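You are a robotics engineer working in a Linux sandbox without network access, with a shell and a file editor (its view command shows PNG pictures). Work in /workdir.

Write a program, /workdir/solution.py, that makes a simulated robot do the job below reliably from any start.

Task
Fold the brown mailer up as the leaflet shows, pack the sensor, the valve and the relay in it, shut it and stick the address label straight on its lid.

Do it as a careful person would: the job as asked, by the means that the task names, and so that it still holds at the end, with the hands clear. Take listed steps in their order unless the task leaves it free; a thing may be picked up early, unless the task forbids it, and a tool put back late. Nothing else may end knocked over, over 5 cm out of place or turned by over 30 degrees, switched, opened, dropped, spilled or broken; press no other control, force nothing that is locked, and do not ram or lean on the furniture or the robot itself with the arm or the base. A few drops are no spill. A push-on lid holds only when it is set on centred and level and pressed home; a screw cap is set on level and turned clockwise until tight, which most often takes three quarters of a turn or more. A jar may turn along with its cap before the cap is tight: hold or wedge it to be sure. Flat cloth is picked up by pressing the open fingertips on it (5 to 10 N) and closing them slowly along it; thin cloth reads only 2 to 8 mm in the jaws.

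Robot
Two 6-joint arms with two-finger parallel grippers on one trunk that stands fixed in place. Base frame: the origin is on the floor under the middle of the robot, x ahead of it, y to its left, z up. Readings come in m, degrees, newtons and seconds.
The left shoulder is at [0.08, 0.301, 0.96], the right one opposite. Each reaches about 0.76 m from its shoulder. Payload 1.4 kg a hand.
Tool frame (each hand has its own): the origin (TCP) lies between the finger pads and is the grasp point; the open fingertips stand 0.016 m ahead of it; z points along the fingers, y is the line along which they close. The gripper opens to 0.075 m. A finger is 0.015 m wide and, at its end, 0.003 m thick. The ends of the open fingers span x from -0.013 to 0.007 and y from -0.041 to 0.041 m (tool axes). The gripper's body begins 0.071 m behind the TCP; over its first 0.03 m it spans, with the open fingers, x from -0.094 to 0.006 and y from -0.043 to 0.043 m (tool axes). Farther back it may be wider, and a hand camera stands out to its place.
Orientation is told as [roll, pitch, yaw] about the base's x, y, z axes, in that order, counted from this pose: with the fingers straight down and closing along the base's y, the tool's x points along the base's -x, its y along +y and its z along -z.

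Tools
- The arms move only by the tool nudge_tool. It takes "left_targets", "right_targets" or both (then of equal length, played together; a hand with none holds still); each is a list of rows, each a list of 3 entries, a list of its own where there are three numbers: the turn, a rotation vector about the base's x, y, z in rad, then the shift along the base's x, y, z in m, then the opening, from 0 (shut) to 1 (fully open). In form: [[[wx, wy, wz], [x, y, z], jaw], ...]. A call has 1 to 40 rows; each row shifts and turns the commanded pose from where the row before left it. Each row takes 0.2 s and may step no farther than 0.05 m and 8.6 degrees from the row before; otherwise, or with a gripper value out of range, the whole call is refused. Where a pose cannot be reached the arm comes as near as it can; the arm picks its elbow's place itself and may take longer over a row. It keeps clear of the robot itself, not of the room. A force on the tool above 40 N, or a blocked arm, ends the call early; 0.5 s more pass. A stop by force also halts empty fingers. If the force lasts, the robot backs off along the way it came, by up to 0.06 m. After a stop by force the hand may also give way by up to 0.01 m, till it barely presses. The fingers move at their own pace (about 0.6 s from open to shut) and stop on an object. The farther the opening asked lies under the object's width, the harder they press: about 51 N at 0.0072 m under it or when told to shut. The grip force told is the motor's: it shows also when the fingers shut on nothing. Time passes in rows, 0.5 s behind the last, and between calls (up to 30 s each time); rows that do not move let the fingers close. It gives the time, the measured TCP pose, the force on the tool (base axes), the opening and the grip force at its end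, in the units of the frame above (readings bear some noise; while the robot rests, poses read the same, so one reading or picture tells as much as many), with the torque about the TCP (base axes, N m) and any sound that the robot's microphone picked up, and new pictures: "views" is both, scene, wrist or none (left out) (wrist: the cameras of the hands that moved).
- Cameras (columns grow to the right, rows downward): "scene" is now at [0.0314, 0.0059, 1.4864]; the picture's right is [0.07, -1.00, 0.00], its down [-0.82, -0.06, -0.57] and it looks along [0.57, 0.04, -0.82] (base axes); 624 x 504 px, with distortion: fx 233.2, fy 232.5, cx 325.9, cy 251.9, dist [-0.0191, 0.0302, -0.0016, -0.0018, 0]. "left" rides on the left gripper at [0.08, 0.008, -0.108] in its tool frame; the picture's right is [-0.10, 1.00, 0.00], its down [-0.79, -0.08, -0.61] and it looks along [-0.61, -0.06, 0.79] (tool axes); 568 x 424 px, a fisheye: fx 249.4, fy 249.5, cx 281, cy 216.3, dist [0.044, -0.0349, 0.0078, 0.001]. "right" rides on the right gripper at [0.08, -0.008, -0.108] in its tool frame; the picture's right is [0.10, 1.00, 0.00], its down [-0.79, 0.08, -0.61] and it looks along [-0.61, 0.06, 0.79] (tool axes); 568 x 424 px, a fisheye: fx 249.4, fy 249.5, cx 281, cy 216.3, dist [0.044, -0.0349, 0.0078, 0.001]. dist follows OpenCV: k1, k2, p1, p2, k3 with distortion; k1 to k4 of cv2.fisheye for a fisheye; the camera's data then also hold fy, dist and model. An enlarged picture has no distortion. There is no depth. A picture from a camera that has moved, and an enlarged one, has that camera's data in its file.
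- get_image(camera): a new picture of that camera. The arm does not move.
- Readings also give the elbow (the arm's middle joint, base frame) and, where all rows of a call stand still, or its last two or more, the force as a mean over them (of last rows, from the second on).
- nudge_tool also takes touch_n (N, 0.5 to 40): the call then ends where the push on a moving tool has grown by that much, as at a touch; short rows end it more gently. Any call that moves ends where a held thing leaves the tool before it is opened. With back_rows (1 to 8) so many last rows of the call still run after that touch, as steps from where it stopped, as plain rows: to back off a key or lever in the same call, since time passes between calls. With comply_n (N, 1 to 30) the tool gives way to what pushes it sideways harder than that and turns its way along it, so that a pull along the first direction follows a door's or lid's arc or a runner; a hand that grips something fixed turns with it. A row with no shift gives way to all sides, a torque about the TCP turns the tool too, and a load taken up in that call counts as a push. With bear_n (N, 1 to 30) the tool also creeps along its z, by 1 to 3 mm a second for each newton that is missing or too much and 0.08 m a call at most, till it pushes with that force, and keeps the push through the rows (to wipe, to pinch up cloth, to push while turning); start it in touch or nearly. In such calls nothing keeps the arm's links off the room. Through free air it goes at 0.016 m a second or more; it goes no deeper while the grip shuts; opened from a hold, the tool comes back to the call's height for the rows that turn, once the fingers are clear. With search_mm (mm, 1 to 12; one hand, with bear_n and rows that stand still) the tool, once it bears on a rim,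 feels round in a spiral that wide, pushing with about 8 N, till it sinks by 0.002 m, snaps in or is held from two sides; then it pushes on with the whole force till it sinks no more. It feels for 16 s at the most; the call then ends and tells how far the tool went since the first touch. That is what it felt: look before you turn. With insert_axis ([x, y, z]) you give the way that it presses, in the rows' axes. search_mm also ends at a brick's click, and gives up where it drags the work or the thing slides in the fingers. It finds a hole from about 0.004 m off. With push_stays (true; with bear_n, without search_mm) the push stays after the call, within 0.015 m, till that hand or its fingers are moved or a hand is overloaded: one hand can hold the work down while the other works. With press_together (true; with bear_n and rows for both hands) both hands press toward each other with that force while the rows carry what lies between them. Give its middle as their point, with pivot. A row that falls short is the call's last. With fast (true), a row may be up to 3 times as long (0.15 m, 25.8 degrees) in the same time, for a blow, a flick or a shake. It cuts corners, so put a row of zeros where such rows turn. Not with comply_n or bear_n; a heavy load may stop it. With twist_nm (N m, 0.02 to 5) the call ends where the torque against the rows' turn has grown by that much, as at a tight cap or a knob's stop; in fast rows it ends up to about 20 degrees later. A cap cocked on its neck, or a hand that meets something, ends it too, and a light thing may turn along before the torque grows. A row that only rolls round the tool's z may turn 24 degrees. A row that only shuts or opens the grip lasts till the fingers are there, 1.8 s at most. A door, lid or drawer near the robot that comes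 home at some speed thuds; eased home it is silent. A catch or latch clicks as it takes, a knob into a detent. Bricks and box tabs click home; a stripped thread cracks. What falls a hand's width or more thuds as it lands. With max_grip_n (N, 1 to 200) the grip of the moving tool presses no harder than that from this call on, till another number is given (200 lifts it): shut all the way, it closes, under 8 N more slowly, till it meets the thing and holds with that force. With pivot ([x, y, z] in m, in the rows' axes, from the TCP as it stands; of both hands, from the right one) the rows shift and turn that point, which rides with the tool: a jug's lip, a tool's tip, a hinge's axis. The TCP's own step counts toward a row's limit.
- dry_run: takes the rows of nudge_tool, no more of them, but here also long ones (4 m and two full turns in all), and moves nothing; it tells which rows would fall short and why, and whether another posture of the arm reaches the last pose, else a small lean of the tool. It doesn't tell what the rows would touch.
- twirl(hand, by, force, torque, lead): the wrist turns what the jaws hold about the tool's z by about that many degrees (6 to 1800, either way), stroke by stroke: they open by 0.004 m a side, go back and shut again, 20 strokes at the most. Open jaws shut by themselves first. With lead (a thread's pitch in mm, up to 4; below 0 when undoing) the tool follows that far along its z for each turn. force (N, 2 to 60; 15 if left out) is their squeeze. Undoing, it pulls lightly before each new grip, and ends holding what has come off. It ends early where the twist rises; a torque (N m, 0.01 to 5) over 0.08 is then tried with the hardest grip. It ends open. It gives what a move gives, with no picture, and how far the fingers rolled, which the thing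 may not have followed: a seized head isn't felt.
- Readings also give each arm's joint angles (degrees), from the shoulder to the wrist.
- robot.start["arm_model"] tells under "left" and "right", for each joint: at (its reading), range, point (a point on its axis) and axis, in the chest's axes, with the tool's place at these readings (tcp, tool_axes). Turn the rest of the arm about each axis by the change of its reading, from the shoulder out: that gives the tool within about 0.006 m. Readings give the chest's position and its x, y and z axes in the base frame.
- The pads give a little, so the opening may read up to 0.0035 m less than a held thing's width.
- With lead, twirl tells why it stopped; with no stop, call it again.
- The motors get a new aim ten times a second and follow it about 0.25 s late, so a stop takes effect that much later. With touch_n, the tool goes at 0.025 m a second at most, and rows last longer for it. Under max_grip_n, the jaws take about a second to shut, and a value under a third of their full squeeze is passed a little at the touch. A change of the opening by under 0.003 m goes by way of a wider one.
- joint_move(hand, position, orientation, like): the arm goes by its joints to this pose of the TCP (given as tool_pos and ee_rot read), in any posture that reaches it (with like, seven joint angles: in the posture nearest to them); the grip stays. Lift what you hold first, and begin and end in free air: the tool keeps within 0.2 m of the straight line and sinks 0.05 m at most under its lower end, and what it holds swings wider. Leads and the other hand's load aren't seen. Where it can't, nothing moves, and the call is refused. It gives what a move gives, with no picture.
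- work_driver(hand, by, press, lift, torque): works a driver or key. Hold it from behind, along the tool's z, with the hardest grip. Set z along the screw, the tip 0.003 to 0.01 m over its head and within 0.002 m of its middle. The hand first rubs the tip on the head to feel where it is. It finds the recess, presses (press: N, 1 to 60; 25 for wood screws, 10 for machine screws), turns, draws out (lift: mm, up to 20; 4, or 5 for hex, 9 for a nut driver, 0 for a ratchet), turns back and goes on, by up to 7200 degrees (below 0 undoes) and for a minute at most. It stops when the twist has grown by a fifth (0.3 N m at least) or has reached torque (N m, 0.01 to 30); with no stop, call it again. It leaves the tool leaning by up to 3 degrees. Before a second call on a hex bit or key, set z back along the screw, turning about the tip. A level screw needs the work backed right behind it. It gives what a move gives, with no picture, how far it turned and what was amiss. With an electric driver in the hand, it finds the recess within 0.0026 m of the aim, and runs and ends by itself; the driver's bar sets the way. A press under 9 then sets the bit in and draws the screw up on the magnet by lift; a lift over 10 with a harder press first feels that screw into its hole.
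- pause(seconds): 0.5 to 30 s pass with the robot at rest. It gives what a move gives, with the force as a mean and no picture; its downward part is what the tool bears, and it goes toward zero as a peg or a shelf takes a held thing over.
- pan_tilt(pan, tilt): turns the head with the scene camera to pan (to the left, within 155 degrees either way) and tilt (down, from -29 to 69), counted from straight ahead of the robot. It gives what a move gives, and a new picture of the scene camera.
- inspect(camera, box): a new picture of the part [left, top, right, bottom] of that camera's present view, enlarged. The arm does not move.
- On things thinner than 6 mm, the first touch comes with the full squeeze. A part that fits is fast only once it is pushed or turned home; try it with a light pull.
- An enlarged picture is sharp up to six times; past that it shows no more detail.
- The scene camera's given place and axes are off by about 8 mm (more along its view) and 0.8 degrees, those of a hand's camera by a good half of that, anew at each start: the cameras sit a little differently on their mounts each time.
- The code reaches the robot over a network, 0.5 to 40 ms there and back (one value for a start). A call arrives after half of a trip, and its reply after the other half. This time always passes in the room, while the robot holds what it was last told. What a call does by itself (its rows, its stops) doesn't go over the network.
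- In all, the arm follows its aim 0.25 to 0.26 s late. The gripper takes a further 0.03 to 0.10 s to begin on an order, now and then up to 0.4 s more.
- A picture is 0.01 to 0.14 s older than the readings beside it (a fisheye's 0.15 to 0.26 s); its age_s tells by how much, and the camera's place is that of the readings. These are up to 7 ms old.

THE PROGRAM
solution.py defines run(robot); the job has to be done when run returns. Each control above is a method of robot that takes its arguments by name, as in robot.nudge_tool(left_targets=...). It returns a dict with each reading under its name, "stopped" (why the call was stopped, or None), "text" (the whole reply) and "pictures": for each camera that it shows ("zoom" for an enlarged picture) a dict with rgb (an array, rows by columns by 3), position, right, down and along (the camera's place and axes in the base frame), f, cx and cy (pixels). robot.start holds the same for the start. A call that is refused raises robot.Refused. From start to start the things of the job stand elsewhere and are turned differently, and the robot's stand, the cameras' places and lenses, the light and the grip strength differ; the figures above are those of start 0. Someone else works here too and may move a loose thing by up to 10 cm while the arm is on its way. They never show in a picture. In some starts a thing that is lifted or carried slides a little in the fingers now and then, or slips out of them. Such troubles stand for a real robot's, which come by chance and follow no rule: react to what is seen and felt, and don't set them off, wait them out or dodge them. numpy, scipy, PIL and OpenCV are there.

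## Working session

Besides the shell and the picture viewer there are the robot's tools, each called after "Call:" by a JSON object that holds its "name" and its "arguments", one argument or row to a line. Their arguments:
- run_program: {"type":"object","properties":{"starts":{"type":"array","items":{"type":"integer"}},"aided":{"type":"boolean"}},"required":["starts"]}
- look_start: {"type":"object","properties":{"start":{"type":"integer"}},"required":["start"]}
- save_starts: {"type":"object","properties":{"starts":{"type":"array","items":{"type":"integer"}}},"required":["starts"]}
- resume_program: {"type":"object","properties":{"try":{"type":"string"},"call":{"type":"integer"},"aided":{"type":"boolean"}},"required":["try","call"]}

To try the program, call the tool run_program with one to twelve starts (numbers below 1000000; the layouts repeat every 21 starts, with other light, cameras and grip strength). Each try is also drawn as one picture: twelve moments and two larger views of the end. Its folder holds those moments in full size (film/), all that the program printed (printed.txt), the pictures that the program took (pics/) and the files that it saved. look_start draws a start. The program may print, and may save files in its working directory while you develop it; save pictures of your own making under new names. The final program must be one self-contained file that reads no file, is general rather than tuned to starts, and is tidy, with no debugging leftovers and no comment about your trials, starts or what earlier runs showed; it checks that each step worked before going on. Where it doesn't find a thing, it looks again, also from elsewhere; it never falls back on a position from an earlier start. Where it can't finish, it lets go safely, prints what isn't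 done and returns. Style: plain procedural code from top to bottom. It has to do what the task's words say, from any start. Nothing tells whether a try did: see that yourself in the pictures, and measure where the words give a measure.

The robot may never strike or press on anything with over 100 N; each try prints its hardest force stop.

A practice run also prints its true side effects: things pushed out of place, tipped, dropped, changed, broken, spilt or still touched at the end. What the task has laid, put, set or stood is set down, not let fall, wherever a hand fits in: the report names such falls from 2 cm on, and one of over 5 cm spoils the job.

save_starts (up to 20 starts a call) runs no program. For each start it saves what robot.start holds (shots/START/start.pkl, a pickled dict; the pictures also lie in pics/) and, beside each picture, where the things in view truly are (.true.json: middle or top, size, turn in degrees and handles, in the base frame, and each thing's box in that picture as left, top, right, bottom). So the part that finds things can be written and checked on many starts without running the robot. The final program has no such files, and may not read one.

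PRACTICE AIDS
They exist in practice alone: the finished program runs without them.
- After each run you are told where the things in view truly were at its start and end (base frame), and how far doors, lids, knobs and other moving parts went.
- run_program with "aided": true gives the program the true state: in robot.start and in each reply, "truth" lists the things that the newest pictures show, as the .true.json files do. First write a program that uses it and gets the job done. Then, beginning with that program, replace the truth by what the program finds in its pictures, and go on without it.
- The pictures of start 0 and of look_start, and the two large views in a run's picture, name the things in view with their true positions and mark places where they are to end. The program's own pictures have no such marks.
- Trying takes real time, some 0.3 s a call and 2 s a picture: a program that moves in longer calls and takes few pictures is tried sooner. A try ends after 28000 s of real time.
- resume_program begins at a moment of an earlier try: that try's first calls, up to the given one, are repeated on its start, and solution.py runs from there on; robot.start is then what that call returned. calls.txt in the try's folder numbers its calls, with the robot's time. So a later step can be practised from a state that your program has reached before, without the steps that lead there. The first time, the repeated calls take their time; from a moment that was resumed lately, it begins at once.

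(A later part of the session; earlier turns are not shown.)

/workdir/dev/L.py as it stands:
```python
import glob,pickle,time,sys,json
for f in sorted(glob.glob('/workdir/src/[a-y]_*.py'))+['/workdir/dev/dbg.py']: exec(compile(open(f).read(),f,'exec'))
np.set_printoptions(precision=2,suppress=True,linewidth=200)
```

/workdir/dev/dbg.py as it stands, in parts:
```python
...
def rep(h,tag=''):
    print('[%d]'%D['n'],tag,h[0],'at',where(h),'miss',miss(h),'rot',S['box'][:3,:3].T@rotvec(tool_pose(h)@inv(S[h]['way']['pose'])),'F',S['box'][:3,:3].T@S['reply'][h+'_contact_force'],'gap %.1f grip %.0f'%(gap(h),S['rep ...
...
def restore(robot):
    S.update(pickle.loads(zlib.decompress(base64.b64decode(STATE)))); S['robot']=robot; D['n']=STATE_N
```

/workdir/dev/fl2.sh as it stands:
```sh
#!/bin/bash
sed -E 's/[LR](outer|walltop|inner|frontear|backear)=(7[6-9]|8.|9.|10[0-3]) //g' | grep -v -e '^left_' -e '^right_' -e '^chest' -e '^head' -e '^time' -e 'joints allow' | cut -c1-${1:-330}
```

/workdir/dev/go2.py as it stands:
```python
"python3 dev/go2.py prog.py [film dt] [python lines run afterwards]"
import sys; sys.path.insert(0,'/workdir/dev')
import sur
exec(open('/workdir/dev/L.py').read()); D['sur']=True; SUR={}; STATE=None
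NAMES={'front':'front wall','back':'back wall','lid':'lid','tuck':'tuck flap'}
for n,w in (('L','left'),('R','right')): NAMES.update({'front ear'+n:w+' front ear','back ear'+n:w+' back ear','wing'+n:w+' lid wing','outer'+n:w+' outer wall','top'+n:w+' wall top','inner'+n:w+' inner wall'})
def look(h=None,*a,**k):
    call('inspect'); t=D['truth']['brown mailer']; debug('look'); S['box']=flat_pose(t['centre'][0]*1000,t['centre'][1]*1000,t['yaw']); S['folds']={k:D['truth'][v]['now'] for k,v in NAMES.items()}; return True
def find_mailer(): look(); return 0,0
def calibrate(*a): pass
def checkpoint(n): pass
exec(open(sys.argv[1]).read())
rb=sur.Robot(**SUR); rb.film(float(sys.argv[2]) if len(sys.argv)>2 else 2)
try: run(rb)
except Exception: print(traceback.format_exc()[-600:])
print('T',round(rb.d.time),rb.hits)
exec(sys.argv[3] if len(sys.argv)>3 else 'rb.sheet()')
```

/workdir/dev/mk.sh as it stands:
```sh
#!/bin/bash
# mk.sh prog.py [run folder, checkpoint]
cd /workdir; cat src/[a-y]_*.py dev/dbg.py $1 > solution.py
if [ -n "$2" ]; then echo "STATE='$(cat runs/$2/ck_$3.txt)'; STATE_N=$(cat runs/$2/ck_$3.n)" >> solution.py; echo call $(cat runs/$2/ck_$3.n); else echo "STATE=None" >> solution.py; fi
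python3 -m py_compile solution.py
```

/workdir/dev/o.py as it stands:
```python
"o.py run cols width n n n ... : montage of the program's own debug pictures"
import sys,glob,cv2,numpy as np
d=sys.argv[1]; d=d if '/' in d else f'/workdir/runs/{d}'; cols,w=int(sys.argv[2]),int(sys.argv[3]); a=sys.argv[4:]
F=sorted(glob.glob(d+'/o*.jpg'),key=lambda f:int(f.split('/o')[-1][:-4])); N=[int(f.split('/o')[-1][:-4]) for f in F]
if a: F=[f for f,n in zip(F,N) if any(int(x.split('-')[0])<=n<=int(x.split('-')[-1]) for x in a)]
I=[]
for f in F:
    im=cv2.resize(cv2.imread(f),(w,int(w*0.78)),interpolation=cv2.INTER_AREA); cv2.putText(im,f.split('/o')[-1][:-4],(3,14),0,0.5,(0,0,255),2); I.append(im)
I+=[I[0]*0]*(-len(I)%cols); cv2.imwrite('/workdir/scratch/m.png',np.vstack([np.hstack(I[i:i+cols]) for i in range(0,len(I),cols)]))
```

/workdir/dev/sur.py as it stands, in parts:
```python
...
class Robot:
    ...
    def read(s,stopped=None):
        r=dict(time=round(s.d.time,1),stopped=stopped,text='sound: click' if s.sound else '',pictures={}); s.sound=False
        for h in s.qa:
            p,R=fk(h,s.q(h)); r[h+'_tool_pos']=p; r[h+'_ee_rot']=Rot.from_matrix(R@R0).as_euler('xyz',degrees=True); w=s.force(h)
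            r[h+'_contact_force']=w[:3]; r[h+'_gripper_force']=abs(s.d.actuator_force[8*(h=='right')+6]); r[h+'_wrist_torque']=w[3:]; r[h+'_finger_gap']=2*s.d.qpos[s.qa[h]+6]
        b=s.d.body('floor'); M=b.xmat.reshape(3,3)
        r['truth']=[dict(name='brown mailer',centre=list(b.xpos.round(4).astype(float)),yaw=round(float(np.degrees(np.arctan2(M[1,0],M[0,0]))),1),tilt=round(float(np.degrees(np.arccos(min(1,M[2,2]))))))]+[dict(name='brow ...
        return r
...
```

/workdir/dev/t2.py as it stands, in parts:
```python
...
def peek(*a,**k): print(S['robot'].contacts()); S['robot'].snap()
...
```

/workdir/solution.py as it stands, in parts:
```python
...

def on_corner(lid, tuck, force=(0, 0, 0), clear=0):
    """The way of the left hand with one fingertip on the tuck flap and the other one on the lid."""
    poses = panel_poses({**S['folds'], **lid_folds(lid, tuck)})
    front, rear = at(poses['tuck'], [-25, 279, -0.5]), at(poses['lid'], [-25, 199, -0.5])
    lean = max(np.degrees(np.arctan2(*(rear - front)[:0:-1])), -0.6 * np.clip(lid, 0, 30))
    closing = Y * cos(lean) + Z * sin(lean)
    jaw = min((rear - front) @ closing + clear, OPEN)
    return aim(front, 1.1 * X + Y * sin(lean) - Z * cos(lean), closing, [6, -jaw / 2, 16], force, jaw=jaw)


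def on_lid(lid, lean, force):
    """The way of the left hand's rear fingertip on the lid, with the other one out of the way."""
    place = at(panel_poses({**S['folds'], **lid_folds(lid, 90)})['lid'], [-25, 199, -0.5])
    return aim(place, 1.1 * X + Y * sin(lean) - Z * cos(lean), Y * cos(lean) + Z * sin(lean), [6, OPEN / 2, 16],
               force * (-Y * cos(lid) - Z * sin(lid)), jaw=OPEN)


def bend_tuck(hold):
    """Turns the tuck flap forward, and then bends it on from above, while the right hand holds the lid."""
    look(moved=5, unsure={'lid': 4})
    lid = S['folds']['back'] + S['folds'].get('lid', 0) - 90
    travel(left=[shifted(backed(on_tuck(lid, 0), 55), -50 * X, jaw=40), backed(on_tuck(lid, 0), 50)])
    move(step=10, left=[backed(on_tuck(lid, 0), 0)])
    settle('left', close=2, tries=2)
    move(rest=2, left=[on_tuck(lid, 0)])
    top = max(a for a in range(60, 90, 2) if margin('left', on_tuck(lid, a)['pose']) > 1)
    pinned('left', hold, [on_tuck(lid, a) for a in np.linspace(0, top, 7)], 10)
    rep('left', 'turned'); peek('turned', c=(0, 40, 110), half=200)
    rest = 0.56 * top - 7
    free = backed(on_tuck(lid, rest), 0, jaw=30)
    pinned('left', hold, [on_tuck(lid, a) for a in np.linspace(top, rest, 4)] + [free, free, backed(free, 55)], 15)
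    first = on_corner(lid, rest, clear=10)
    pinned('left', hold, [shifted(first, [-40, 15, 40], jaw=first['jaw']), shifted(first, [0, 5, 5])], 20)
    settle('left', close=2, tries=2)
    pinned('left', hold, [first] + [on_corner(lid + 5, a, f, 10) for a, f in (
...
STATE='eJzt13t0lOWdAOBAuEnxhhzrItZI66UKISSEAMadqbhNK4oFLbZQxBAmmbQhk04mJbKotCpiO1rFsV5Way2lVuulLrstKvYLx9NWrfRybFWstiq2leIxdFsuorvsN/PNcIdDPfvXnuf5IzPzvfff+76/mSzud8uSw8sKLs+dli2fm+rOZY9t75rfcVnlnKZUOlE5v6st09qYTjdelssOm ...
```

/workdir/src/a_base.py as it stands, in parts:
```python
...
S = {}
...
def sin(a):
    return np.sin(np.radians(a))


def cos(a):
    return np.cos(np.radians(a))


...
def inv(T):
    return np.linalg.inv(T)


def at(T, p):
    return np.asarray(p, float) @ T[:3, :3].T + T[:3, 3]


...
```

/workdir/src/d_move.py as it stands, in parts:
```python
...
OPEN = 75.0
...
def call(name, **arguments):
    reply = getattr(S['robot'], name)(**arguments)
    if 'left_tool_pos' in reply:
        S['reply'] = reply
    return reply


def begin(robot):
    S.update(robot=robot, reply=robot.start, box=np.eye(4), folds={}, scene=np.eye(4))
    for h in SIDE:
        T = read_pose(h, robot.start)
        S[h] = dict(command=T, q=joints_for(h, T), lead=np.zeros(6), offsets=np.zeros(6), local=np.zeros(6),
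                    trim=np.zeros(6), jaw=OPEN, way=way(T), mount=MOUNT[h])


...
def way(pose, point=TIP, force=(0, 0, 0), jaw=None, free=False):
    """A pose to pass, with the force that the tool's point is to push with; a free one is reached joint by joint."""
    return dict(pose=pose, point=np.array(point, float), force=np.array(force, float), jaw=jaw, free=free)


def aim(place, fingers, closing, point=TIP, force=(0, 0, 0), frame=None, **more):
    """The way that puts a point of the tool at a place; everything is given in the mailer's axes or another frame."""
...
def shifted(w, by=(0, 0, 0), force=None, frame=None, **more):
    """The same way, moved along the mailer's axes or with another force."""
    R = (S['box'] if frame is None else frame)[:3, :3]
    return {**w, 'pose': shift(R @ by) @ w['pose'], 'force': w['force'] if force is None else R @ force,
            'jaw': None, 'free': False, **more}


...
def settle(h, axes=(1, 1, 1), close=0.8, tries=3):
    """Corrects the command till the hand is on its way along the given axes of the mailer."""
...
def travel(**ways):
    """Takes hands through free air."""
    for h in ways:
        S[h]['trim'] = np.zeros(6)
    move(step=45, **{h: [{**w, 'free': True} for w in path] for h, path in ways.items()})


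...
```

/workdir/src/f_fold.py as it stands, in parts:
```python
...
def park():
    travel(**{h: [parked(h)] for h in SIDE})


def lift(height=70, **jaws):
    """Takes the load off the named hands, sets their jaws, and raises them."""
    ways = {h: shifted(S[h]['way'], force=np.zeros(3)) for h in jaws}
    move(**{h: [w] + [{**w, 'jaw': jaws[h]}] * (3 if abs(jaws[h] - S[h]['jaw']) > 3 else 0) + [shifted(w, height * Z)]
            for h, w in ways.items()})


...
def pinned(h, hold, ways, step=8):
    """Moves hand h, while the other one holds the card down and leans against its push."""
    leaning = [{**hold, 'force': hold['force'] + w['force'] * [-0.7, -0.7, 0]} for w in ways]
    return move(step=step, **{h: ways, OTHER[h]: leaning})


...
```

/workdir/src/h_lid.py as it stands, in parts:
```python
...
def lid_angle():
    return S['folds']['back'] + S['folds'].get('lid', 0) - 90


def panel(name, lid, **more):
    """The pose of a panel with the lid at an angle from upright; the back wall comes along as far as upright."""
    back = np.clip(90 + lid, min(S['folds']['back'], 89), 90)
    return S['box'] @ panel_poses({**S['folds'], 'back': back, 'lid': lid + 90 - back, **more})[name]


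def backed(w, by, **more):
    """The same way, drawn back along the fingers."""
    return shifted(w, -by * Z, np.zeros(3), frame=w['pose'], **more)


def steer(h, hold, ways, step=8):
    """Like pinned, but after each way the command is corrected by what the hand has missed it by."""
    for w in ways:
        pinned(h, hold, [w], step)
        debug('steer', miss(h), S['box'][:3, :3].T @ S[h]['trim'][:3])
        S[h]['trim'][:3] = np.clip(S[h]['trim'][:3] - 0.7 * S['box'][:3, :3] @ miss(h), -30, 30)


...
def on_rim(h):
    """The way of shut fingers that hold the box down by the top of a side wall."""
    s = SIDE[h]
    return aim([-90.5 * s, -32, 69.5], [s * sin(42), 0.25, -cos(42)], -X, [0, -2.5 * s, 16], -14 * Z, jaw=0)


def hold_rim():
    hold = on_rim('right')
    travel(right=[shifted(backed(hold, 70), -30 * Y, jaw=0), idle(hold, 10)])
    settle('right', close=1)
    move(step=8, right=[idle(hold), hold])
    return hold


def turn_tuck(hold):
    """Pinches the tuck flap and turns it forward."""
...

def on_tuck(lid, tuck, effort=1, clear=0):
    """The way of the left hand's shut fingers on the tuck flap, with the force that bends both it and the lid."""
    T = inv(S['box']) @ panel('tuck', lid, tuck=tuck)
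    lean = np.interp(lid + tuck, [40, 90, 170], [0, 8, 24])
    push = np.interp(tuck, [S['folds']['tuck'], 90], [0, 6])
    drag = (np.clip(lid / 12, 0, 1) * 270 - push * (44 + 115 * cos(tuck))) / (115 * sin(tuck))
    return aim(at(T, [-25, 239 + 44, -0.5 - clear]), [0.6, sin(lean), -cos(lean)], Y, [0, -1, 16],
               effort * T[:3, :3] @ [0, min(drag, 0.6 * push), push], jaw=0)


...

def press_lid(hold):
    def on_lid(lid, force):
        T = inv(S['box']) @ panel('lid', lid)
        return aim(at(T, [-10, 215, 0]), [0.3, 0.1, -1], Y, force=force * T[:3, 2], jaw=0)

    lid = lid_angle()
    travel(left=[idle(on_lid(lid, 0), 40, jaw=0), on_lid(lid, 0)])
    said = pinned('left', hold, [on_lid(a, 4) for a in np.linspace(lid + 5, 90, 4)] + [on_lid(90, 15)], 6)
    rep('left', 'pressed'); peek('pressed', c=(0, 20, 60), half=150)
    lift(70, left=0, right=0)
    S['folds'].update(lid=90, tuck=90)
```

View /workdir/scratch/m.png

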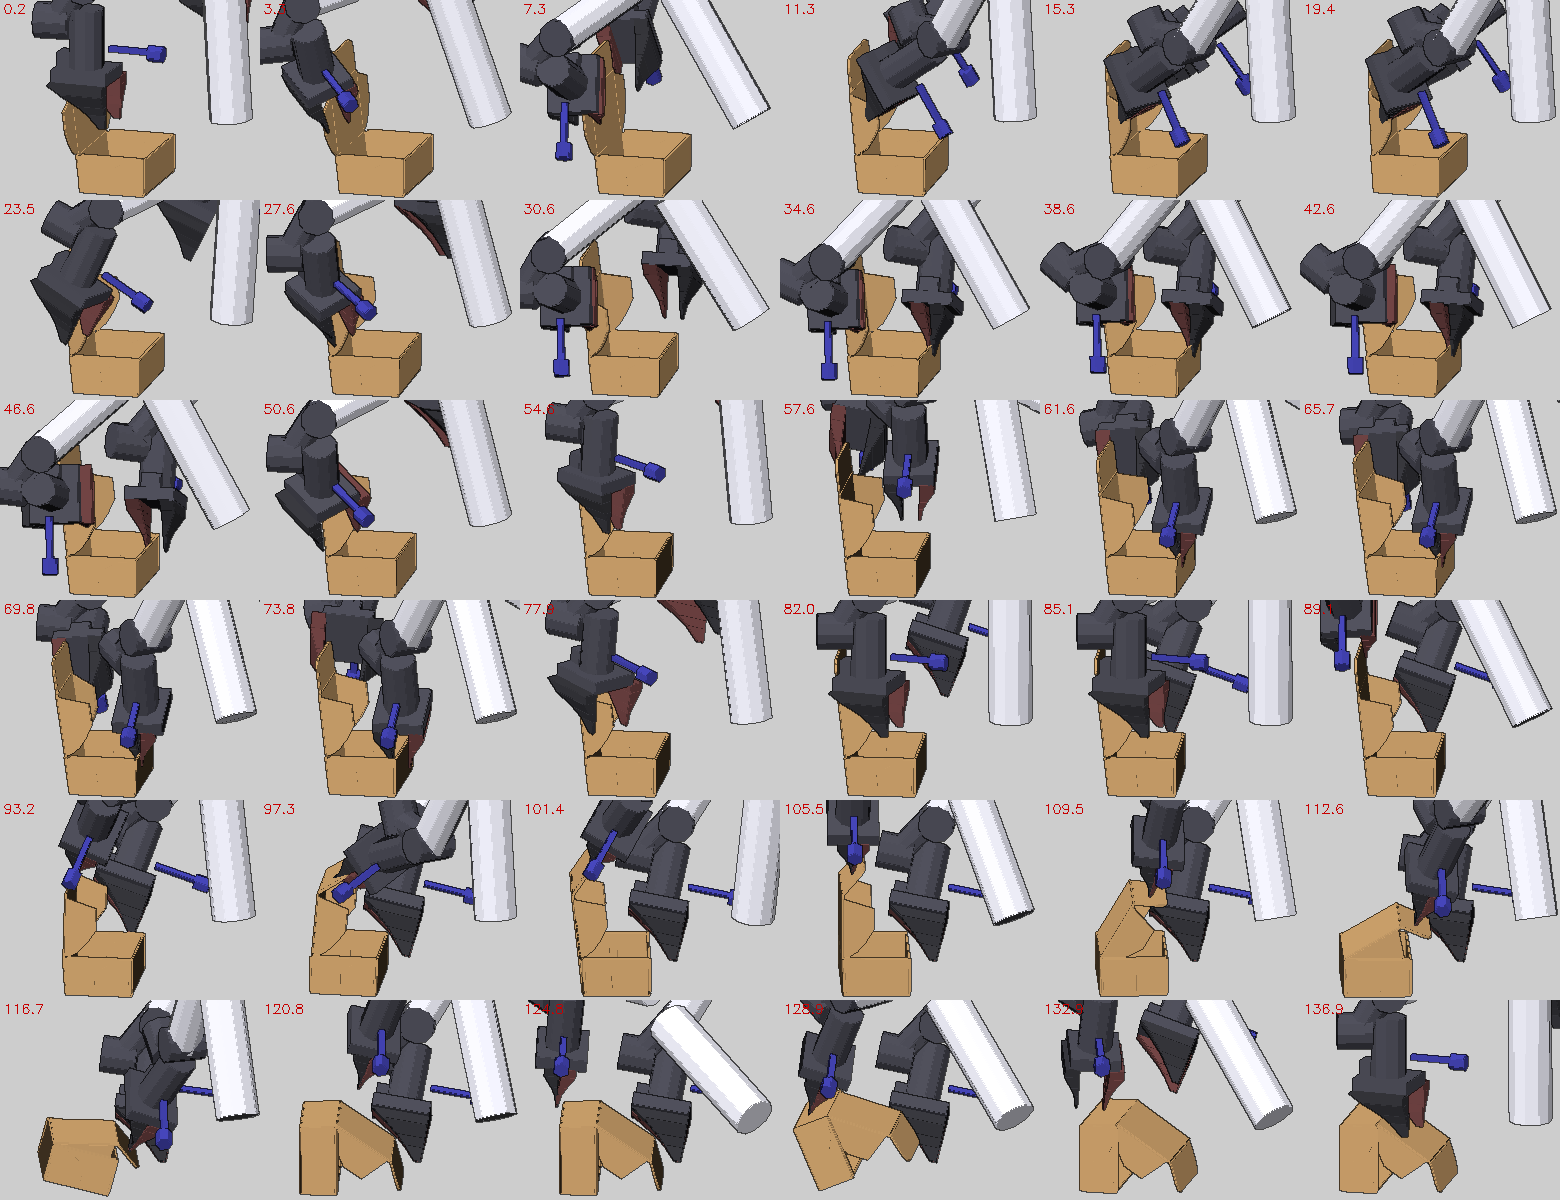

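```bash
cd /workdir; python3 - <<'EOF'
s=open('src/h_lid.py').read()
s=s.replace("aim([-90.5 * s, -32, 69.5], [s * sin(42), 0.25, -cos(42)], -X, [0, -2.5 * s, 16]","aim([-90 * s, -25, 69], [s * sin(42), 0.25, -cos(42)], -X, [3, 2.5 * s, 16]")
a=s.index('def on_tuck'); b=s.index('def press_lid')
s=s[:a]+'''def on_corner(lid, tuck, force=(0, 0, 0), clear=0):
    """The way of the left hand with one fingertip on the tuck flap, and the other one on the lid or clear of it."""
    front, rear = (at(inv(S['box']) @ panel(name, lid, tuck=tuck), [0, y, -0.5]) for name, y in (('tuck', 279), ('lid', 199)))
    lean = max(np.degrees(np.arctan2(*(rear - front)[:0:-1])), -12)
    closing = Y * cos(lean) + Z * sin(lean)
    jaw = min((rear - front) @ closing + clear, OPEN)
    return aim(front, X + Y * sin(lean) - Z * cos(lean), closing, [6, -jaw / 2, 16], force, jaw=jaw)


def bending(lid, tuck):
    """The force of one fingertip that bends the tuck flap, and keeps the lid at its angle."""
    push = np.interp(tuck, [S['folds']['tuck'], 88], [0, 6.5])
    drag = (np.clip(lid / 12, 0, 1) * 250 - push * (40 + 115 * cos(tuck))) / (115 * sin(tuck))
    return (inv(S['box']) @ panel('tuck', lid, tuck=tuck))[:3, :3] @ [0, min(drag, 0.5 * push), push]


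def push_tuck_in(hold):
    """Bends the tuck flap under the lid, and swings the lid by its corner till the flap is behind the front wall."""
    lid, tuck = lid_angle(), S['folds']['tuck']
    first = shifted(on_corner(lid, tuck, clear=20), 5 * Z, jaw=OPEN)
    travel(left=[shifted(first, [-50, 0, 40], jaw=OPEN), first])
    settle('left', close=1.5)
    for p in [(lid + 3, tuck + 6), (5, 60), (10, 73), (14, 85), (17, 96), (19, 106), (20, 114)]:
        steer('left', hold, [on_corner(*p, bending(*p), 10)])
    peek('bent', c=(0, 20, 90), half=170)
    for lid in (22, 32, 42, 52, 60, 68):
        steer('left', hold, [on_corner(lid, 114, -min(3 / sin(lid), 6) * Z, -1)])
        peek(str(lid), c=(0, 20, 90), half=170)
    free = on_corner(68, 105, clear=20)
    pinned('left', hold, [free, free, backed(free, 70)], 10)
    S['folds'].update(back=90, lid=66, tuck=100)


'''+s[b:]
open('src/h_lid.py','w').write(s)
EOF
cat > dev/e27.py <<'EOF'
A={'front wall':90,'back wall':84}
for n in('left','right'): A.update({n+' '+k:90 for k in('back ear','front ear','outer wall','wall top','inner wall')}); A[n+' lid wing']=98
SUR=dict(pose=(0.395,0.0,-88),angles=A,mu_f=0.8,mu_c=0.45)
def run(robot):
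    if STATE: restore(robot)
    else: begin(robot); look(); park()
    hold=hold_rim(); rep('right','rim'); turn_tuck(hold); rep('right','rim'); look(moved=5,unsure={'lid':5,'tuck':6}); checkpoint('tuck')
    push_tuck_in(hold); rep('right','rim'); look(moved=5,unsure={'lid':5}); press_lid(hold); park(); peek('end'); call('pause',seconds=20); peek('later')
EOF
python3 dev/go2.py dev/e27.py 1 "rb.sheet(views=((-90,8),),n=30,cols=6,W=260,H=200,sc=600,c=(0.39,0,0.88))" | dev/fl2.sh 700
```

```text
[1] look | front=90 back=84 Llidwing=98 Rlidwing=98 box[395.   0. 741.] y-88 t0
[4] rim r at [ 90.83 -26.06  67.99] miss [ 0.83 -1.06 -1.01] rot [-0.39 -0.28 -0.24] F [ 1.7  -0.01 19.18] gap -2.4 grip 34
[8] turned 90 l at [-33.63  40.64 185.34] miss [ 4.37 -3.64  1.06] rot [-0.08 -0.34 -1.33] F [0.3  0.37 2.98] gap 1.6 grip 51
[9] turned | front=90 back=84 lid=5 tuckflap=84 Llidwing=98 Rlidwing=98 box[-2.  7.  1.] y0 t0
[10] rim r at [ 89.96 -25.57  67.93] miss [-0.04 -0.57 -1.07] rot [-0.35  0.04 -0.48] F [ 1.72 -0.24 18.87] gap -2.4 grip 34
[11] look | front=90 back=86 tuckflap=40 Llidwing=98 Rlidwing=98 box[-2.  7.  1.] y1 t0
[13] steer [-1.23  2.44 -2.89] [0. 0. 0.] | front=90 back=88 lid=2 tuckflap=44 Llidwing=98 Rlidwing=98 box[-0.  0.  1.] y-0 t0
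[14] steer [-1.38  0.9  -1.09] [ 0.86 -1.71  2.02] | front=90 back=91 lid=6 tuckflap=55 Llidwing=98 Rlidwing=98 box[-0.  0.  1.] y-0 t0
[15] steer [-1.38  0.48  0.29] [ 1.83 -2.34  2.78] | front=90 back=91 lid=11 tuckflap=66 Llidwing=98 Rlidwing=98 box[-0.  0.  1.] y-0 t0
[16] steer [-1.37 -2.81  0.48] [ 2.79 -2.67  2.58] | front=90 back=91 lid=17 tuckflap=77 Llidwing=98 Rlidwing=98 box[-0.  0.  1.] y-0 t0
[17] steer [-1.47 -5.58  0.76] [ 3.74 -0.71  2.24] | front=90 back=91 lid=21 tuckflap=86 Llidwing=98 Rlidwing=98 box[-0.  0.  1.] y-0 t0
[18] steer [-1.34 -3.25  0.64] [4.77 3.2  1.71] | front=90 back=91 lid=22 tuckflap=100 Llidwing=98 Rlidwing=98 box[-0.  0.  1.] y-0 t0
[19] steer [-1.24 -2.82 -1.36] [5.71 5.48 1.26] | front=90 back=91 lid=23 tuckflap=113 Llidwing=98 Rlidwing=98 box[-0.  0.  1.] y-0 t0
[20] bent | front=90 back=91 lid=23 tuckflap=113 Llidwing=98 Rlidwing=98 box[-0.  0.  1.] y-0 t0
[21] steer [-1.25 -6.42 -4.61] [6.58 7.45 2.21] | front=90 back=91 lid=28 tuckflap=112 Llidwing=98 Rlidwing=98 box[-0.  0.  1.] y-0 t0
[22] 22 | front=90 back=91 lid=28 tuckflap=112 Llidwing=98 Rlidwing=98 box[-0.  0.  1.] y-0 t0
[23] steer [-1.31 -5.   -3.82] [ 7.45 11.95  5.44] | front=90 back=91 lid=37 tuckflap=111 Llidwing=98 Rlidwing=98 box[-0.  0.  1.] y-0 t0
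[24] 32 | front=90 back=91 lid=37 tuckflap=111 Llidwing=98 Rlidwing=98 box[-0.  0.  1.] y-0 t0
[25] steer [-1.39 -3.99 -3.11] [ 8.37 15.45  8.11] | front=90 back=91 lid=46 tuckflap=111 Llidwing=98 Rlidwing=98 box[-0.  0.  1.] y-0 t0
[26] 42 | front=90 back=91 lid=46 tuckflap=111 Llidwing=98 Rlidwing=98 box[-0.  0.  1.] y-0 t0
[27] steer [-1.51 -3.29 -2.94] [ 9.34 18.25 10.29] | front=90 back=91 lid=56 tuckflap=110 Llidwing=98 Rlidwing=98 box[-0.  0.  1.] y-0 t0
[28] 52 | front=90 back=91 lid=56 tuckflap=110 Llidwing=98 Rlidwing=98 box[-0.  0.  1.] y-0 t0
[29] steer [-1.61 -1.9  -3.31] [10.4  20.55 12.35] | front=90 back=91 lid=64 tuckflap=110 Llidwing=98 Rlidwing=98 box[0. 1. 1.] y-1 t0
[30] 60 | front=90 back=91 lid=64 tuckflap=110 Llidwing=98 Rlidwing=98 box[0. 1. 1.] y-1 t0
[31] steer [-1.63  2.17 -5.14] [11.53 21.88 14.67] | front=90 back=88 lid=76 tuckflap=110 Llidwing=98 Rlidwing=98 box[1. 2. 1.] y-1 t0
[32] 68 | front=90 back=88 lid=76 tuckflap=110 Llidwing=98 Rlidwing=98 box[1. 2. 1.] y-1 t0
[33] rim r at [ 90.72 -33.69  67.89] miss [-0.78 -0.46 -1.11] rot [-0.33  0.29 -0.52] F [ 1.64 -0.36 18.56] gap -2.4 grip 34
[34] look | front=84 back=88 lid=48 tuckflap=63 Llidwing=98 Rlidwing=98 box[1. 2. 1.] y-1 t0
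[36] pressed l at [-26.27 -75.92  33.01] miss [-16.27 -43.92 -34.99] rot [-9.02  4.38 -0.43] F [ 2.62 -2.25  7.41] gap -2.5 grip 33
[37] pressed | front=91 back=91 lid=85 tuckflap=71 Llidwing=98 Rlidwing=98 box[0. 2. 1.] y-1 t0
[40] end | front=90 back=87 lid=43 tuckflap=57 Llidwing=98 Rlidwing=98 box[20. 41.  2.] y-13 t0
[42] later | front=90 back=87 lid=43 tuckflap=57 Llidwing=98 Rlidwing=98 box[19. 41.  2.] y-13 t0
T 60 {'LIMIT left q4': (1.5, 27), 'left finger / tuck flap': (18.4, 15)}
```

```bash
cd /workdir; python3 - <<'EOF'
s=open('src/h_lid.py').read()
a=s.index('def push_tuck_in')
s=s[:a]+'''def on_lid(lid, lean, force, jaw=OPEN):
    """The way of the left hand's rear fingertip on the lid, with the other one out of the way."""
    T = inv(S['box']) @ panel('lid', lid)
    return aim(at(T, [0, 199, -0.5]), X + Y * sin(lean) - Z * cos(lean), Y * cos(lean) + Z * sin(lean), [6, jaw / 2, 16],
               force * T[:3, 2], jaw=jaw)


def shut_lid(hold):
    """Bends the tuck flap under the lid, swings the lid by its corner till the flap is in, and presses it home."""
    lid, tuck = lid_angle(), S['folds']['tuck']
    first = shifted(on_corner(lid, tuck, clear=20), 5 * Z, jaw=OPEN)
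    travel(left=[shifted(first, [-50, 0, 40], jaw=OPEN), first])
    settle('left', close=1.5)
    for t in np.linspace(0.08, 1, 7):
        bent = max(lid, lid + (20 - lid) * t ** 0.7), tuck + (114 - tuck) * t
        steer('left', hold, [on_corner(*bent, bending(*bent), 10)])
    peek('bent', c=(0, 20, 90), half=170)
    swing = [on_corner(a, 114, -min(3 / sin(a), 5) * Z, -1) for a in np.linspace(bent[0], 63, 6)]
    for w in swing[:1], swing[1:4], swing[4:]:
        pinned('left', hold, w, 7)
        rep('left'); peek('swing', c=(0, 20, 90), half=170)
    pinned('left', hold, [on_lid(65, 20, 3, 56), on_lid(67, 14, 3), on_lid(69, 12, 4)], 6)
    rep('left'); peek('let go', c=(0, 20, 90), half=170)
    said = pinned('left', hold, [on_lid(80, 10, 5), on_lid(90, 10, 7), on_lid(90, 10, 15)], 6)
    rep('left', 'pressed'); peek('pressed', c=(0, 20, 60), half=150)
    lift(70, left=OPEN, right=0)
    S['folds'].update(back=90, lid=90, tuck=90)
'''
open('src/h_lid.py','w').write(s)
for f in ('dev/e26.py','dev/e27.py'):
    s=open(f).read()
    a=s.index('    push_tuck_in'); s=s[:a]+"    shut_lid(hold); park(); peek('end'); call('pause',seconds=20); peek('later')\n"
    open(f,'w').write(s)
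EOF
python3 dev/go2.py dev/e27.py 0.7 "rb.frames=rb.frames[-40:]; rb.sheet(views=((-90,8),),n=24,cols=6,W=260,H=200,sc=700,c=(0.39,0,0.85))" | dev/fl2.sh 700 | tail -n +5
```

```text
[10] rim r at [ 89.96 -25.57  67.93] miss [-0.04 -0.57 -1.07] rot [-0.35  0.04 -0.48] F [ 1.72 -0.24 18.87] gap -2.4 grip 34
[11] look | front=90 back=86 tuckflap=40 Llidwing=98 Rlidwing=98 box[-2.  7.  1.] y1 t0
[13] steer [-1.07  2.49 -2.39] [0. 0. 0.] | front=90 back=89 lid=2 tuckflap=45 Llidwing=98 Rlidwing=98 box[-0.  0.  1.] y-0 t0
[14] steer [-1.18  0.34 -1.1 ] [ 0.75 -1.74  1.67] | front=90 back=91 lid=5 tuckflap=53 Llidwing=98 Rlidwing=98 box[-0.  0.  1.] y-0 t0
[15] steer [-1.18  0.21 -0.23] [ 1.57 -1.98  2.44] | front=90 back=91 lid=9 tuckflap=63 Llidwing=98 Rlidwing=98 box[-0.  0.  1.] y-0 t0
[16] steer [-1.16 -0.53  0.96] [ 2.4  -2.13  2.6 ] | front=90 back=91 lid=13 tuckflap=73 Llidwing=98 Rlidwing=98 box[-0.  0.  1.] y-0 t0
[17] steer [-1.3  -4.43  0.66] [ 3.21 -1.76  1.93] | front=90 back=91 lid=18 tuckflap=83 Llidwing=98 Rlidwing=98 box[-0.  0.  1.] y-0 t0
[18] steer [-1.2  -0.95  3.03] [4.12 1.34 1.47] | front=90 back=91 lid=18 tuckflap=96 Llidwing=98 Rlidwing=98 box[-0.  0.  1.] y-0 t0
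[19] steer [-1.13 -3.39 -2.85] [ 4.96  2.01 -0.65] | front=90 back=91 lid=23 tuckflap=114 Llidwing=98 Rlidwing=98 box[-0.  0.  1.] y-0 t0
[20] bent | front=90 back=91 lid=23 tuckflap=114 Llidwing=98 Rlidwing=98 box[-0.  0.  1.] y-0 t0
[21]  l at [ -1.06 -17.41 145.  ] miss [-1.06 -6.91 -3.22] rot [-3.12  1.95  0.41] F [0.87 1.88 1.65] gap 46.5 grip 4
[22] swing | front=90 back=91 lid=25 tuckflap=110 Llidwing=98 Rlidwing=98 box[-0.  0.  1.] y-0 t0
[23]  l at [ -1.39 -44.7  104.67] miss [-1.39 -5.57 -5.15] rot [-2.53  1.64  0.34] F [2.11 2.9  0.37] gap 46.8 grip 6
[24] swing | front=90 back=91 lid=51 tuckflap=109 Llidwing=98 Rlidwing=98 box[-0.  0.  1.] y-0 t0
[25]  l at [ -1.68 -52.1   71.35] miss [-1.68 -4.55 -7.52] rot [-2.08  1.74  0.08] F [-3.66 -2.69  9.01] gap 46.9 grip 7
[26] swing | front=90 back=91 lid=69 tuckflap=108 Llidwing=98 Rlidwing=98 box[-0.  0.  1.] y-0 t0
[27]  l at [ 0.5  -3.37 94.83] miss [ 0.5   6.93 -0.41] rot [0.15 0.87 0.97] F [-5.3  -2.91  9.6 ] gap 75.1 grip 1
[28] let go | front=82 back=91 lid=65 tuckflap=97 Llidwing=98 Rlidwing=98 box[-0.  0.  1.] y-0 t0
[29] pressed l at [ 0.5  -9.57 65.03] miss [ 0.5   6.43 -3.47] rot [-0.07  0.85  1.19] F [-0.86  2.12 18.36] gap 75.1 grip 1
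[30] pressed | front=82 back=91 lid=91 tuckflap=89 Llidwing=98 Rlidwing=98 box[-0.  0.  1.] y-0 t0
[33] end | front=89 back=91 lid=91 tuckflap=89 Llidwing=98 Rlidwing=98 box[-0.  0.  2.] y-0 t0
[35] later | front=89 back=91 lid=91 tuckflap=89 Llidwing=98 Rlidwing=98 box[-0.  0.  2.] y-0 t0
T 53 {'LIMIT left q4': (1.5, 27), 'left finger / tuck flap': (18.4, 15), 'BLOCK left': (1.1, 44)}
```

```bash
cd /workdir; sed -i 's/for a in np.linspace(bent\[0\], 63, 6)/for a in np.linspace(bent[0], 60, 6)/' src/h_lid.py; dev/mk.sh dev/e26.py 047_start1 two
```

```text
call 235
```

Call:
{"name": "resume_program", "arguments": {
  "try": "047_start1",
  "call": 235,
  "aided": true
}}

```text
start 1: the program ran to its end; ended at 584 s after 79 calls; force stops 0; side effects: none; picture: runs/049_start1/film.png
truly, at the start (base frame, m): brown mailer middle [0.411, 0.009, 0.741], turned -79.0 degrees; sensor middle [0.532, 0.277, 0.748], turned 169.0 degrees; brown mailer inside top [0.415, 0.01, 0.743], turned -79.0 degrees; valve middle [0.412, 0.402, 0.749], turned -170.0 degrees; relay middle [0.496, 0.401, 0.75], turned -95.0 degrees; address label middle [0.513, -0.358, 0.815], turned -112.0 degrees; brown mailer left inner wall middle [0.375, 0.203, 0.741], turned to 0.0 degrees (shut 90.0, open 0.0); brown mailer left wall top middle [0.381, 0.168, 0.741], turned to 0.0 degrees (shut 90.0, open 0.0); brown mailer left outer wall middle [0.388, 0.133, 0.741], turned to -0.0 degrees (shut 90.0, open 0.0); brown mailer left front ear middle [0.301, 0.107, 0.741], turned to -0.0 degrees (shut 90.0, open 0.0); brown mailer left back ear middle [0.478, 0.14, 0.741], turned to 0.0 degrees (shut 90.0, open 0.0); label feeder middle [0.548, -0.372, 0.777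], turned -112.0 degrees; brown mailer left lid wing middle [0.57, 0.147, 0.741], turned to 0.0 degrees (shut 90.0, open 0.0); brown mailer front wall middle [0.321, -0.008, 0.741], turned to 0.0 degrees (shut 90.0, open 0.0); brown mailer right inner wall middle [0.447, -0.185, 0.741], turned to 0.0 degrees (shut 90.0, open 0.0); brown mailer back wall middle [0.501, 0.026, 0.741], turned to -0.0 degrees (shut 90.0, open 0.0)
truly, at the end (base frame, m): brown mailer middle [0.446, 0.215, 0.741], turned -69.0 degrees; sensor middle [0.532, 0.277, 0.748], turned 169.0 degrees; brown mailer inside top [0.45, 0.216, 0.743], turned -69.0 degrees; valve middle [0.412, 0.402, 0.749], turned -170.0 degrees; relay middle [0.496, 0.401, 0.75], turned -95.0 degrees; address label middle [0.513, -0.358, 0.815], turned -112.0 degrees; brown mailer left lid wing middle [0.416, 0.291, 0.828], turned to 90.8 degrees (shut 90.0, open 0.0); brown mailer left wall top middle [0.414, 0.299, 0.807], turned to 80.5 degrees (shut 90.0, open 0.0); brown mailer tuck flap middle [0.394, 0.195, 0.886], turned to 37.1 degrees (shut 90.0, open 0.0); brown mailer left outer wall middle [0.413, 0.302, 0.774], turned to 89.7 degrees (shut 90.0, open 0.0); brown mailer left inner wall middle [0.415, 0.296, 0.776], turned to 98.8 degrees (shut 90.0, open 0.0); brown mailer lid middle [0.461, 0.22, 0.845], turned to 46.6 degrees (shut 90.0, open 0.0); brown mailer front wall middle [0.392, 0.194, 0.774], turned to 91.2 degrees (shut 90.0, open 0.0); label feeder middle [0.548, -0.372, 0.777], turned -112.0 degrees; brown mailer back wall middle [0.501, 0.236, 0.774], turned to 91.0 degrees (shut 90.0, open 0.0); brown mailer right lid wing middle [0.474, 0.139, 0.828], turned to 91.9 degrees (shut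 90.0, open 0.0)
truly, parts that move: brown mailer left inner wall turns from 90 (shut) to 0 (open) degrees: 0 at the start, 0 to 98.8 on the way, 98.8 at the end; brown mailer left wall top turns from 90 (shut) to 0 (open) degrees: 0 at the start, 0 to 80.5 on the way, 80.5 at the end; brown mailer left outer wall turns from 90 (shut) to 0 (open) degrees: -0 at the start, -0 to 89.7 on the way, 89.7 at the end; brown mailer left front ear turns from 90 (shut) to 0 (open) degrees: -0 at the start, -0 to -0 on the way, -0 at the end; brown mailer left back ear turns from 90 (shut) to 0 (open) degrees: 0 at the start, 0 to 89.9 on the way, 89.5 at the end; brown mailer left lid wing turns from 90 (shut) to 0 (open) degrees: 0 at the start, 0 to 172 on the way, 90.8 at the end; brown mailer front wall turns from 90 (shut) to 0 (open) degrees: 0 at the start, 0 to 91.2 on the way, 91.2 at the end; brown mailer right inner wall turns from 90 (shut) to 0 (open) degrees: 0 at the start, 0 to 97.5 on the way, 96.5 at the end
d=2 Rbackear=91 Rlidwing=92 Llidwing=91 front=91 back=84 box[-7. -8.  1.] y1 t0
[295] steer [-2.7  8.2 -7.8] [ 8.4 -4.8 20.8] | tuckflap=44 Rwalltop=82 Router=90 Rinner=97 lid=3 Rbackear=91 Rlidwing=92 Llidwing=91 front=91 back=84 box[-7. -8.  1.] y1 t0
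[296] steer [-2.6 11.5 -1.9] [ 10.2 -10.6  26.3] | tuckflap=44 Rwalltop=82 Router=90 Rinner=97 lid=5 Rbackear=91 Rlidwing=92 Llidwing=91 front=91 Lwalltop=80 box[-7. -8.  1.] y1 t0
[297] steer [-1.2 10.9  1.9] [ 12.1 -18.7  27.6] | tuckflap=44 Rwalltop=82 lid=9 Router=90 Rinner=97 Rbackear=91 Rlidwing=92 Llidwing=91 front=91 Lwalltop=80 box[-7. -8.  1.] y1 t0
[298] steer [ 0.1 10.8  4.2] [ 12.9 -26.3  26.3] | Rwalltop=82 tuckflap=45 lid=12 Router=90 Rinner=97 Rlidwing=92 Rbackear=91 Llidwing=91 front=91 Lwalltop=80 box[-7. -8.  1.] y1 t0
[299] bent | Rwalltop=82 tuckflap=45 lid=12 Router=90 Rinner=97 Rlidwing=92 Rbackear=91 Llidwing=91 front=91 Lwalltop=80 box[-7. -8.  1.] y1 t0
[300]  l at [ -2.4   5.3 152.5] miss [-2.4 15.8  4.3] rot [10.9  3.9  3. ] F [0.1 8.  2. ] gap 47.7 grip 12
[301] swing | Rwalltop=83 tuckflap=50 lid=2 Router=90 Rinner=97 Rlidwing=92 Rbackear=91 Llidwing=91 front=91 back=88 box[ -8. -13.   1.] y4 t0
[302]  l at [ -1.5 -27.7 132.5] miss [-1.5 10.  19.7] rot [8.5 3.1 5.5] F [4.3 8.1 1.7] gap 47.9 grip 14
[303] swing | Rwalltop=83 tuckflap=49 lid=20 Rlidwing=92 Router=90 Rinner=97 Rbackear=91 Llidwing=91 front=91 Lwalltop=80 box[-10. -15.   2.] y4 t1
[304]  l at [  2.3 -63.9 107.4] miss [  2.3 -17.1  23. ] rot [2.4 1.4 3.5] F [0.3 2.6 5.1] gap 46.1 grip 4
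[305] swing | tuckflap=18 Rlidwing=92 Rwalltop=83 Router=90 Rinner=97 lid=49 Rbackear=91 Llidwing=91 front=91 Lwalltop=80 box[-11. -18.   1.] y4 t0
[306]  l at [  3.9 -36.5 110.3] miss [  3.9 -26.2  15.1] rot [1.5 1.9 1.8] F [-0.9  0.4  2.2] gap 75.0 grip 0
[307] let go | tuckflap=18 Rlidwing=92 Rwalltop=83 Router=90 Rinner=97 lid=64 Rbackear=91 front=91 Llidwing=91 Lwalltop=80 box[-11. -18.   1.] y4 t0
[308] pressed l at [ -9.1 -60.7  70.6] miss [ -9.1 -44.7   2.1] rot [-3.1  4.3  1.8] F [-5.9 -4.4 22.4] gap 74.9 grip 0
[309] pressed | tuckflap=26 Rwalltop=83 Rlidwing=92 Router=90 Rinner=96 front=91 Rbackear=91 lid=88 Llidwing=91 Lwalltop=80 box[-11. -18.   1.] y4 t0
[312] end | Llidwing=91 Lwalltop=80 tuckflap=37 Louter=90 Linner=99 Lbackear=90 lid=47 front=91 back=91 box[-225.   63.    1.] y19 t0
[314] later | Llidwing=91 Lwalltop=80 tuckflap=37 Louter=90 Linner=99 Lbackear=90 lid=47 front=91 back=91 box[-225.   63.    1.] y19 t0
```

```bash
cd /workdir; cat runs/049_start1/printed.txt | dev/fl2.sh 200 | head -42; python3 dev/o.py 049_start1 5 320
```

```text
[236] look None [ 0.  -0.   0.  -0.  -0.  -0.   0.   0.  -0.  -0.3  0.4] 0.73 | box[-7. -8.  1.] y1 t0
[242] pinch l at [-115.2   75.9  135. ] miss [ 0.8  1.1 -0.6] rot [-0.   0.3  0.4] F [-1.3  3.2  0.2] gap 1.9 grip 58
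[242] pinch r at [116.9  74.1 136.4] miss [ 0.9 -0.7  0.9] rot [-0.6 -0.1 -0.1] F [ 1.1  1.9 -0.3] gap 2.0 grip 58
[247] look None [ 1.9  1.8  1.3 -0.   0.  -0.  -0.  -0.   0.   1.4 -1.1  2.4] 0.76 | Rlidwing=56 Llidwing=52 box[-5. -6.  1.] y2 t0
CHECKPOINT turned call 247 t 452.0
[250] steer [-0.7 -6.4 -4.8] [0. 0. 0.] | Llidwing=66 front=91 box[ -8. -12.   2.] y1 t0
[251] steer [ 2.1 -4.9 -0.8] [0.5 4.5 3.4] | Llidwing=84 front=91 box[ -8. -12.   2.] y1 t0
[252] steer [ 3.4 -2.1  1.7] [-0.9  7.9  3.9] | Llidwing=101 front=91 lid=-1 box[ -8. -12.   2.] y1 t0
[253] steer [-0.2  0.3  1.4] [-3.3  9.4  2.8] | Llidwing=114 front=91 lid=-2 box[ -8. -12.   2.] y1 t0
[254] steer [-0.1 -1.2  0.3] [-3.2  9.2  1.8] | Llidwing=130 front=91 lid=-2 box[ -8. -12.   2.] y1 t0
[255] swept | Llidwing=130 front=91 lid=-2 box[ -8. -12.   2.] y1 t0
[256] flat l at [-55.3  69.3 128.9] miss [-4.6  2.   0.6] rot [-2.  -0.1 -0.8] F [ 0.9 -5.3  1.9] gap 6.1 grip 11
[257] flat | Llidwing=172 front=91 lid=-2 box[ -8. -12.   1.] y1 t0
[261] look None [-0.6 -3.3 -0.1  0.  -0.   0.   0.   0.  -0.  -0.5 -1.9  0.3] 0.75 | Rlidwing=56 Llidwing=91 box[ -8. -12.   1.] y1 t0
[264] steer [-2.7 -6.5 -3.1] [0. 0. 0.] | Rlidwing=70 front=91 box[ -6. -12.   2.] y-0 t0
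[265] steer [-3.8 -4.6 -1.8] [1.9 4.6 2.1] | Rlidwing=87 front=91 box[ -6. -12.   2.] y-0 t0
[266] steer [-4.1  1.2  1.3] [4.6 7.8 3.4] | Rlidwing=105 front=91 lid=-3 box[ -6. -12.   2.] y-0 t0
[267] steer [0.8 0.9 1.3] [7.4 7.  2.5] | Rlidwing=116 front=91 lid=-3 box[ -6. -12.   2.] y-0 t0
[268] steer [-2.1 -2.8  1.7] [6.8 6.3 1.7] | Rlidwing=134 front=91 lid=-3 box[ -6. -12.   2.] y-0 t0
[269] swept | Rlidwing=134 front=91 lid=-3 box[ -6. -12.   2.] y-0 t0
[270] flat r at [ 54.9  66.3 129.1] miss [ 4.1 -2.2  0.9] rot [-2.6  0.5  0.5] F [-1.2 -4.9  1.4] gap 5.5 grip 58
[271] flat | Rlidwing=172 front=91 lid=-2 box[ -5. -12.   2.] y-0 t0
[275] look None [ 1.5 -3.9 -0.8 -0.  -0.  -0.   0.   0.  -0.  -0.8 -0.5 -1.6] 0.75 | Rlidwing=92 Llidwing=91 box[ -5. -11.   1.] y-0 t0
CHECKPOINT flat call 275 t 508.6
[286] turned 92 l at [-37.5  45.7 185.8] miss [0.5 0.9 2.7] rot [ 0.2 -1.4  0.9] F [1.2 0.1 5.7] gap 2.2 grip 58
[287] turned | tuckflap=90 Llidwing=91 lid=1 Rlidwing=92 front=91 box[-8. -8.  1.] y1 t0
[289] look None [-0.3  0.5 -0.4  0.  -0.  -0.   0.   0.  -0.   1.5 -1.3] 0.84 | Rlidwing=92 front=91 Llidwing=91 back=84 tuckflap=45 box[-7. -8.  1.] y1 t0
CHECKPOINT tuck call 289 t 534.3
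[292] steer [-2.4  3.6 -7.5] [1.9 4.3 1.8] | tuckflap=45 lid=-2 Rlidwing=92 Llidwing=91 front=91 back=84 box[-7. -8.  1.] y1 t0
[293] steer [ -3.6   4.1 -12. ] [3.5 1.8 7.1] | tuckflap=44 lid=-1 Rlidwing=92 Llidwing=91 front=91 back=84 box[-7. -8.  1.] y1 t0
[294] steer [-3.3  5.4 -7.6] [ 6.1 -1.1 15.5] | tuckflap=44 lid=2 Rlidwing=92 Llidwing=91 front=91 back=84 box[-7. -8.  1.] y1 t0
[295] steer [-2.7  8.2 -7.8] [ 8.4 -4.8 20.8] | tuckflap=44 lid=3 Rlidwing=92 Llidwing=91 front=91 back=84 box[-7. -8.  1.] y1 t0
[296] steer [-2.6 11.5 -1.9] [ 10.2 -10.6  26.3] | tuckflap=44 lid=5 Rlidwing=92 Llidwing=91 front=91 box[-7. -8.  1.] y1 t0
[297] steer [-1.2 10.9  1.9] [ 12.1 -18.7  27.6] | tuckflap=44 lid=9 Rlidwing=92 Llidwing=91 front=91 box[-7. -8.  1.] y1 t0
[298] steer [ 0.1 10.8  4.2] [ 12.9 -26.3  26.3] | tuckflap=45 lid=12 Rlidwing=92 Llidwing=91 front=91 box[-7. -8.  1.] y1 t0
[299] bent | tuckflap=45 lid=12 Rlidwing=92 Llidwing=91 front=91 box[-7. -8.  1.] y1 t0
[300]  l at [ -2.4   5.3 152.5] miss [-2.4 15.8  4.3] rot [10.9  3.9  3. ] F [0.1 8.  2. ] gap 47.7 grip 12
[301] swing | tuckflap=50 lid=2 Rlidwing=92 Llidwing=91 front=91 back=88 box[ -8. -13.   1.] y4 t0
[302]  l at [ -1.5 -27.7 132.5] miss [-1.5 10.  19.7] rot [8.5 3.1 5.5] F [4.3 8.1 1.7] gap 47.9 grip 14
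[303] swing | tuckflap=49 lid=20 Rlidwing=92 Llidwing=91 front=91 box[-10. -15.   2.] y4 t1
[304]  l at [  2.3 -63.9 107.4] miss [  2.3 -17.1  23. ] rot [2.4 1.4 3.5] F [0.3 2.6 5.1] gap 46.1 grip 4
[305] swing | tuckflap=18 Rlidwing=92 lid=49 Llidwing=91 front=91 box[-11. -18.   1.] y4 t0
```

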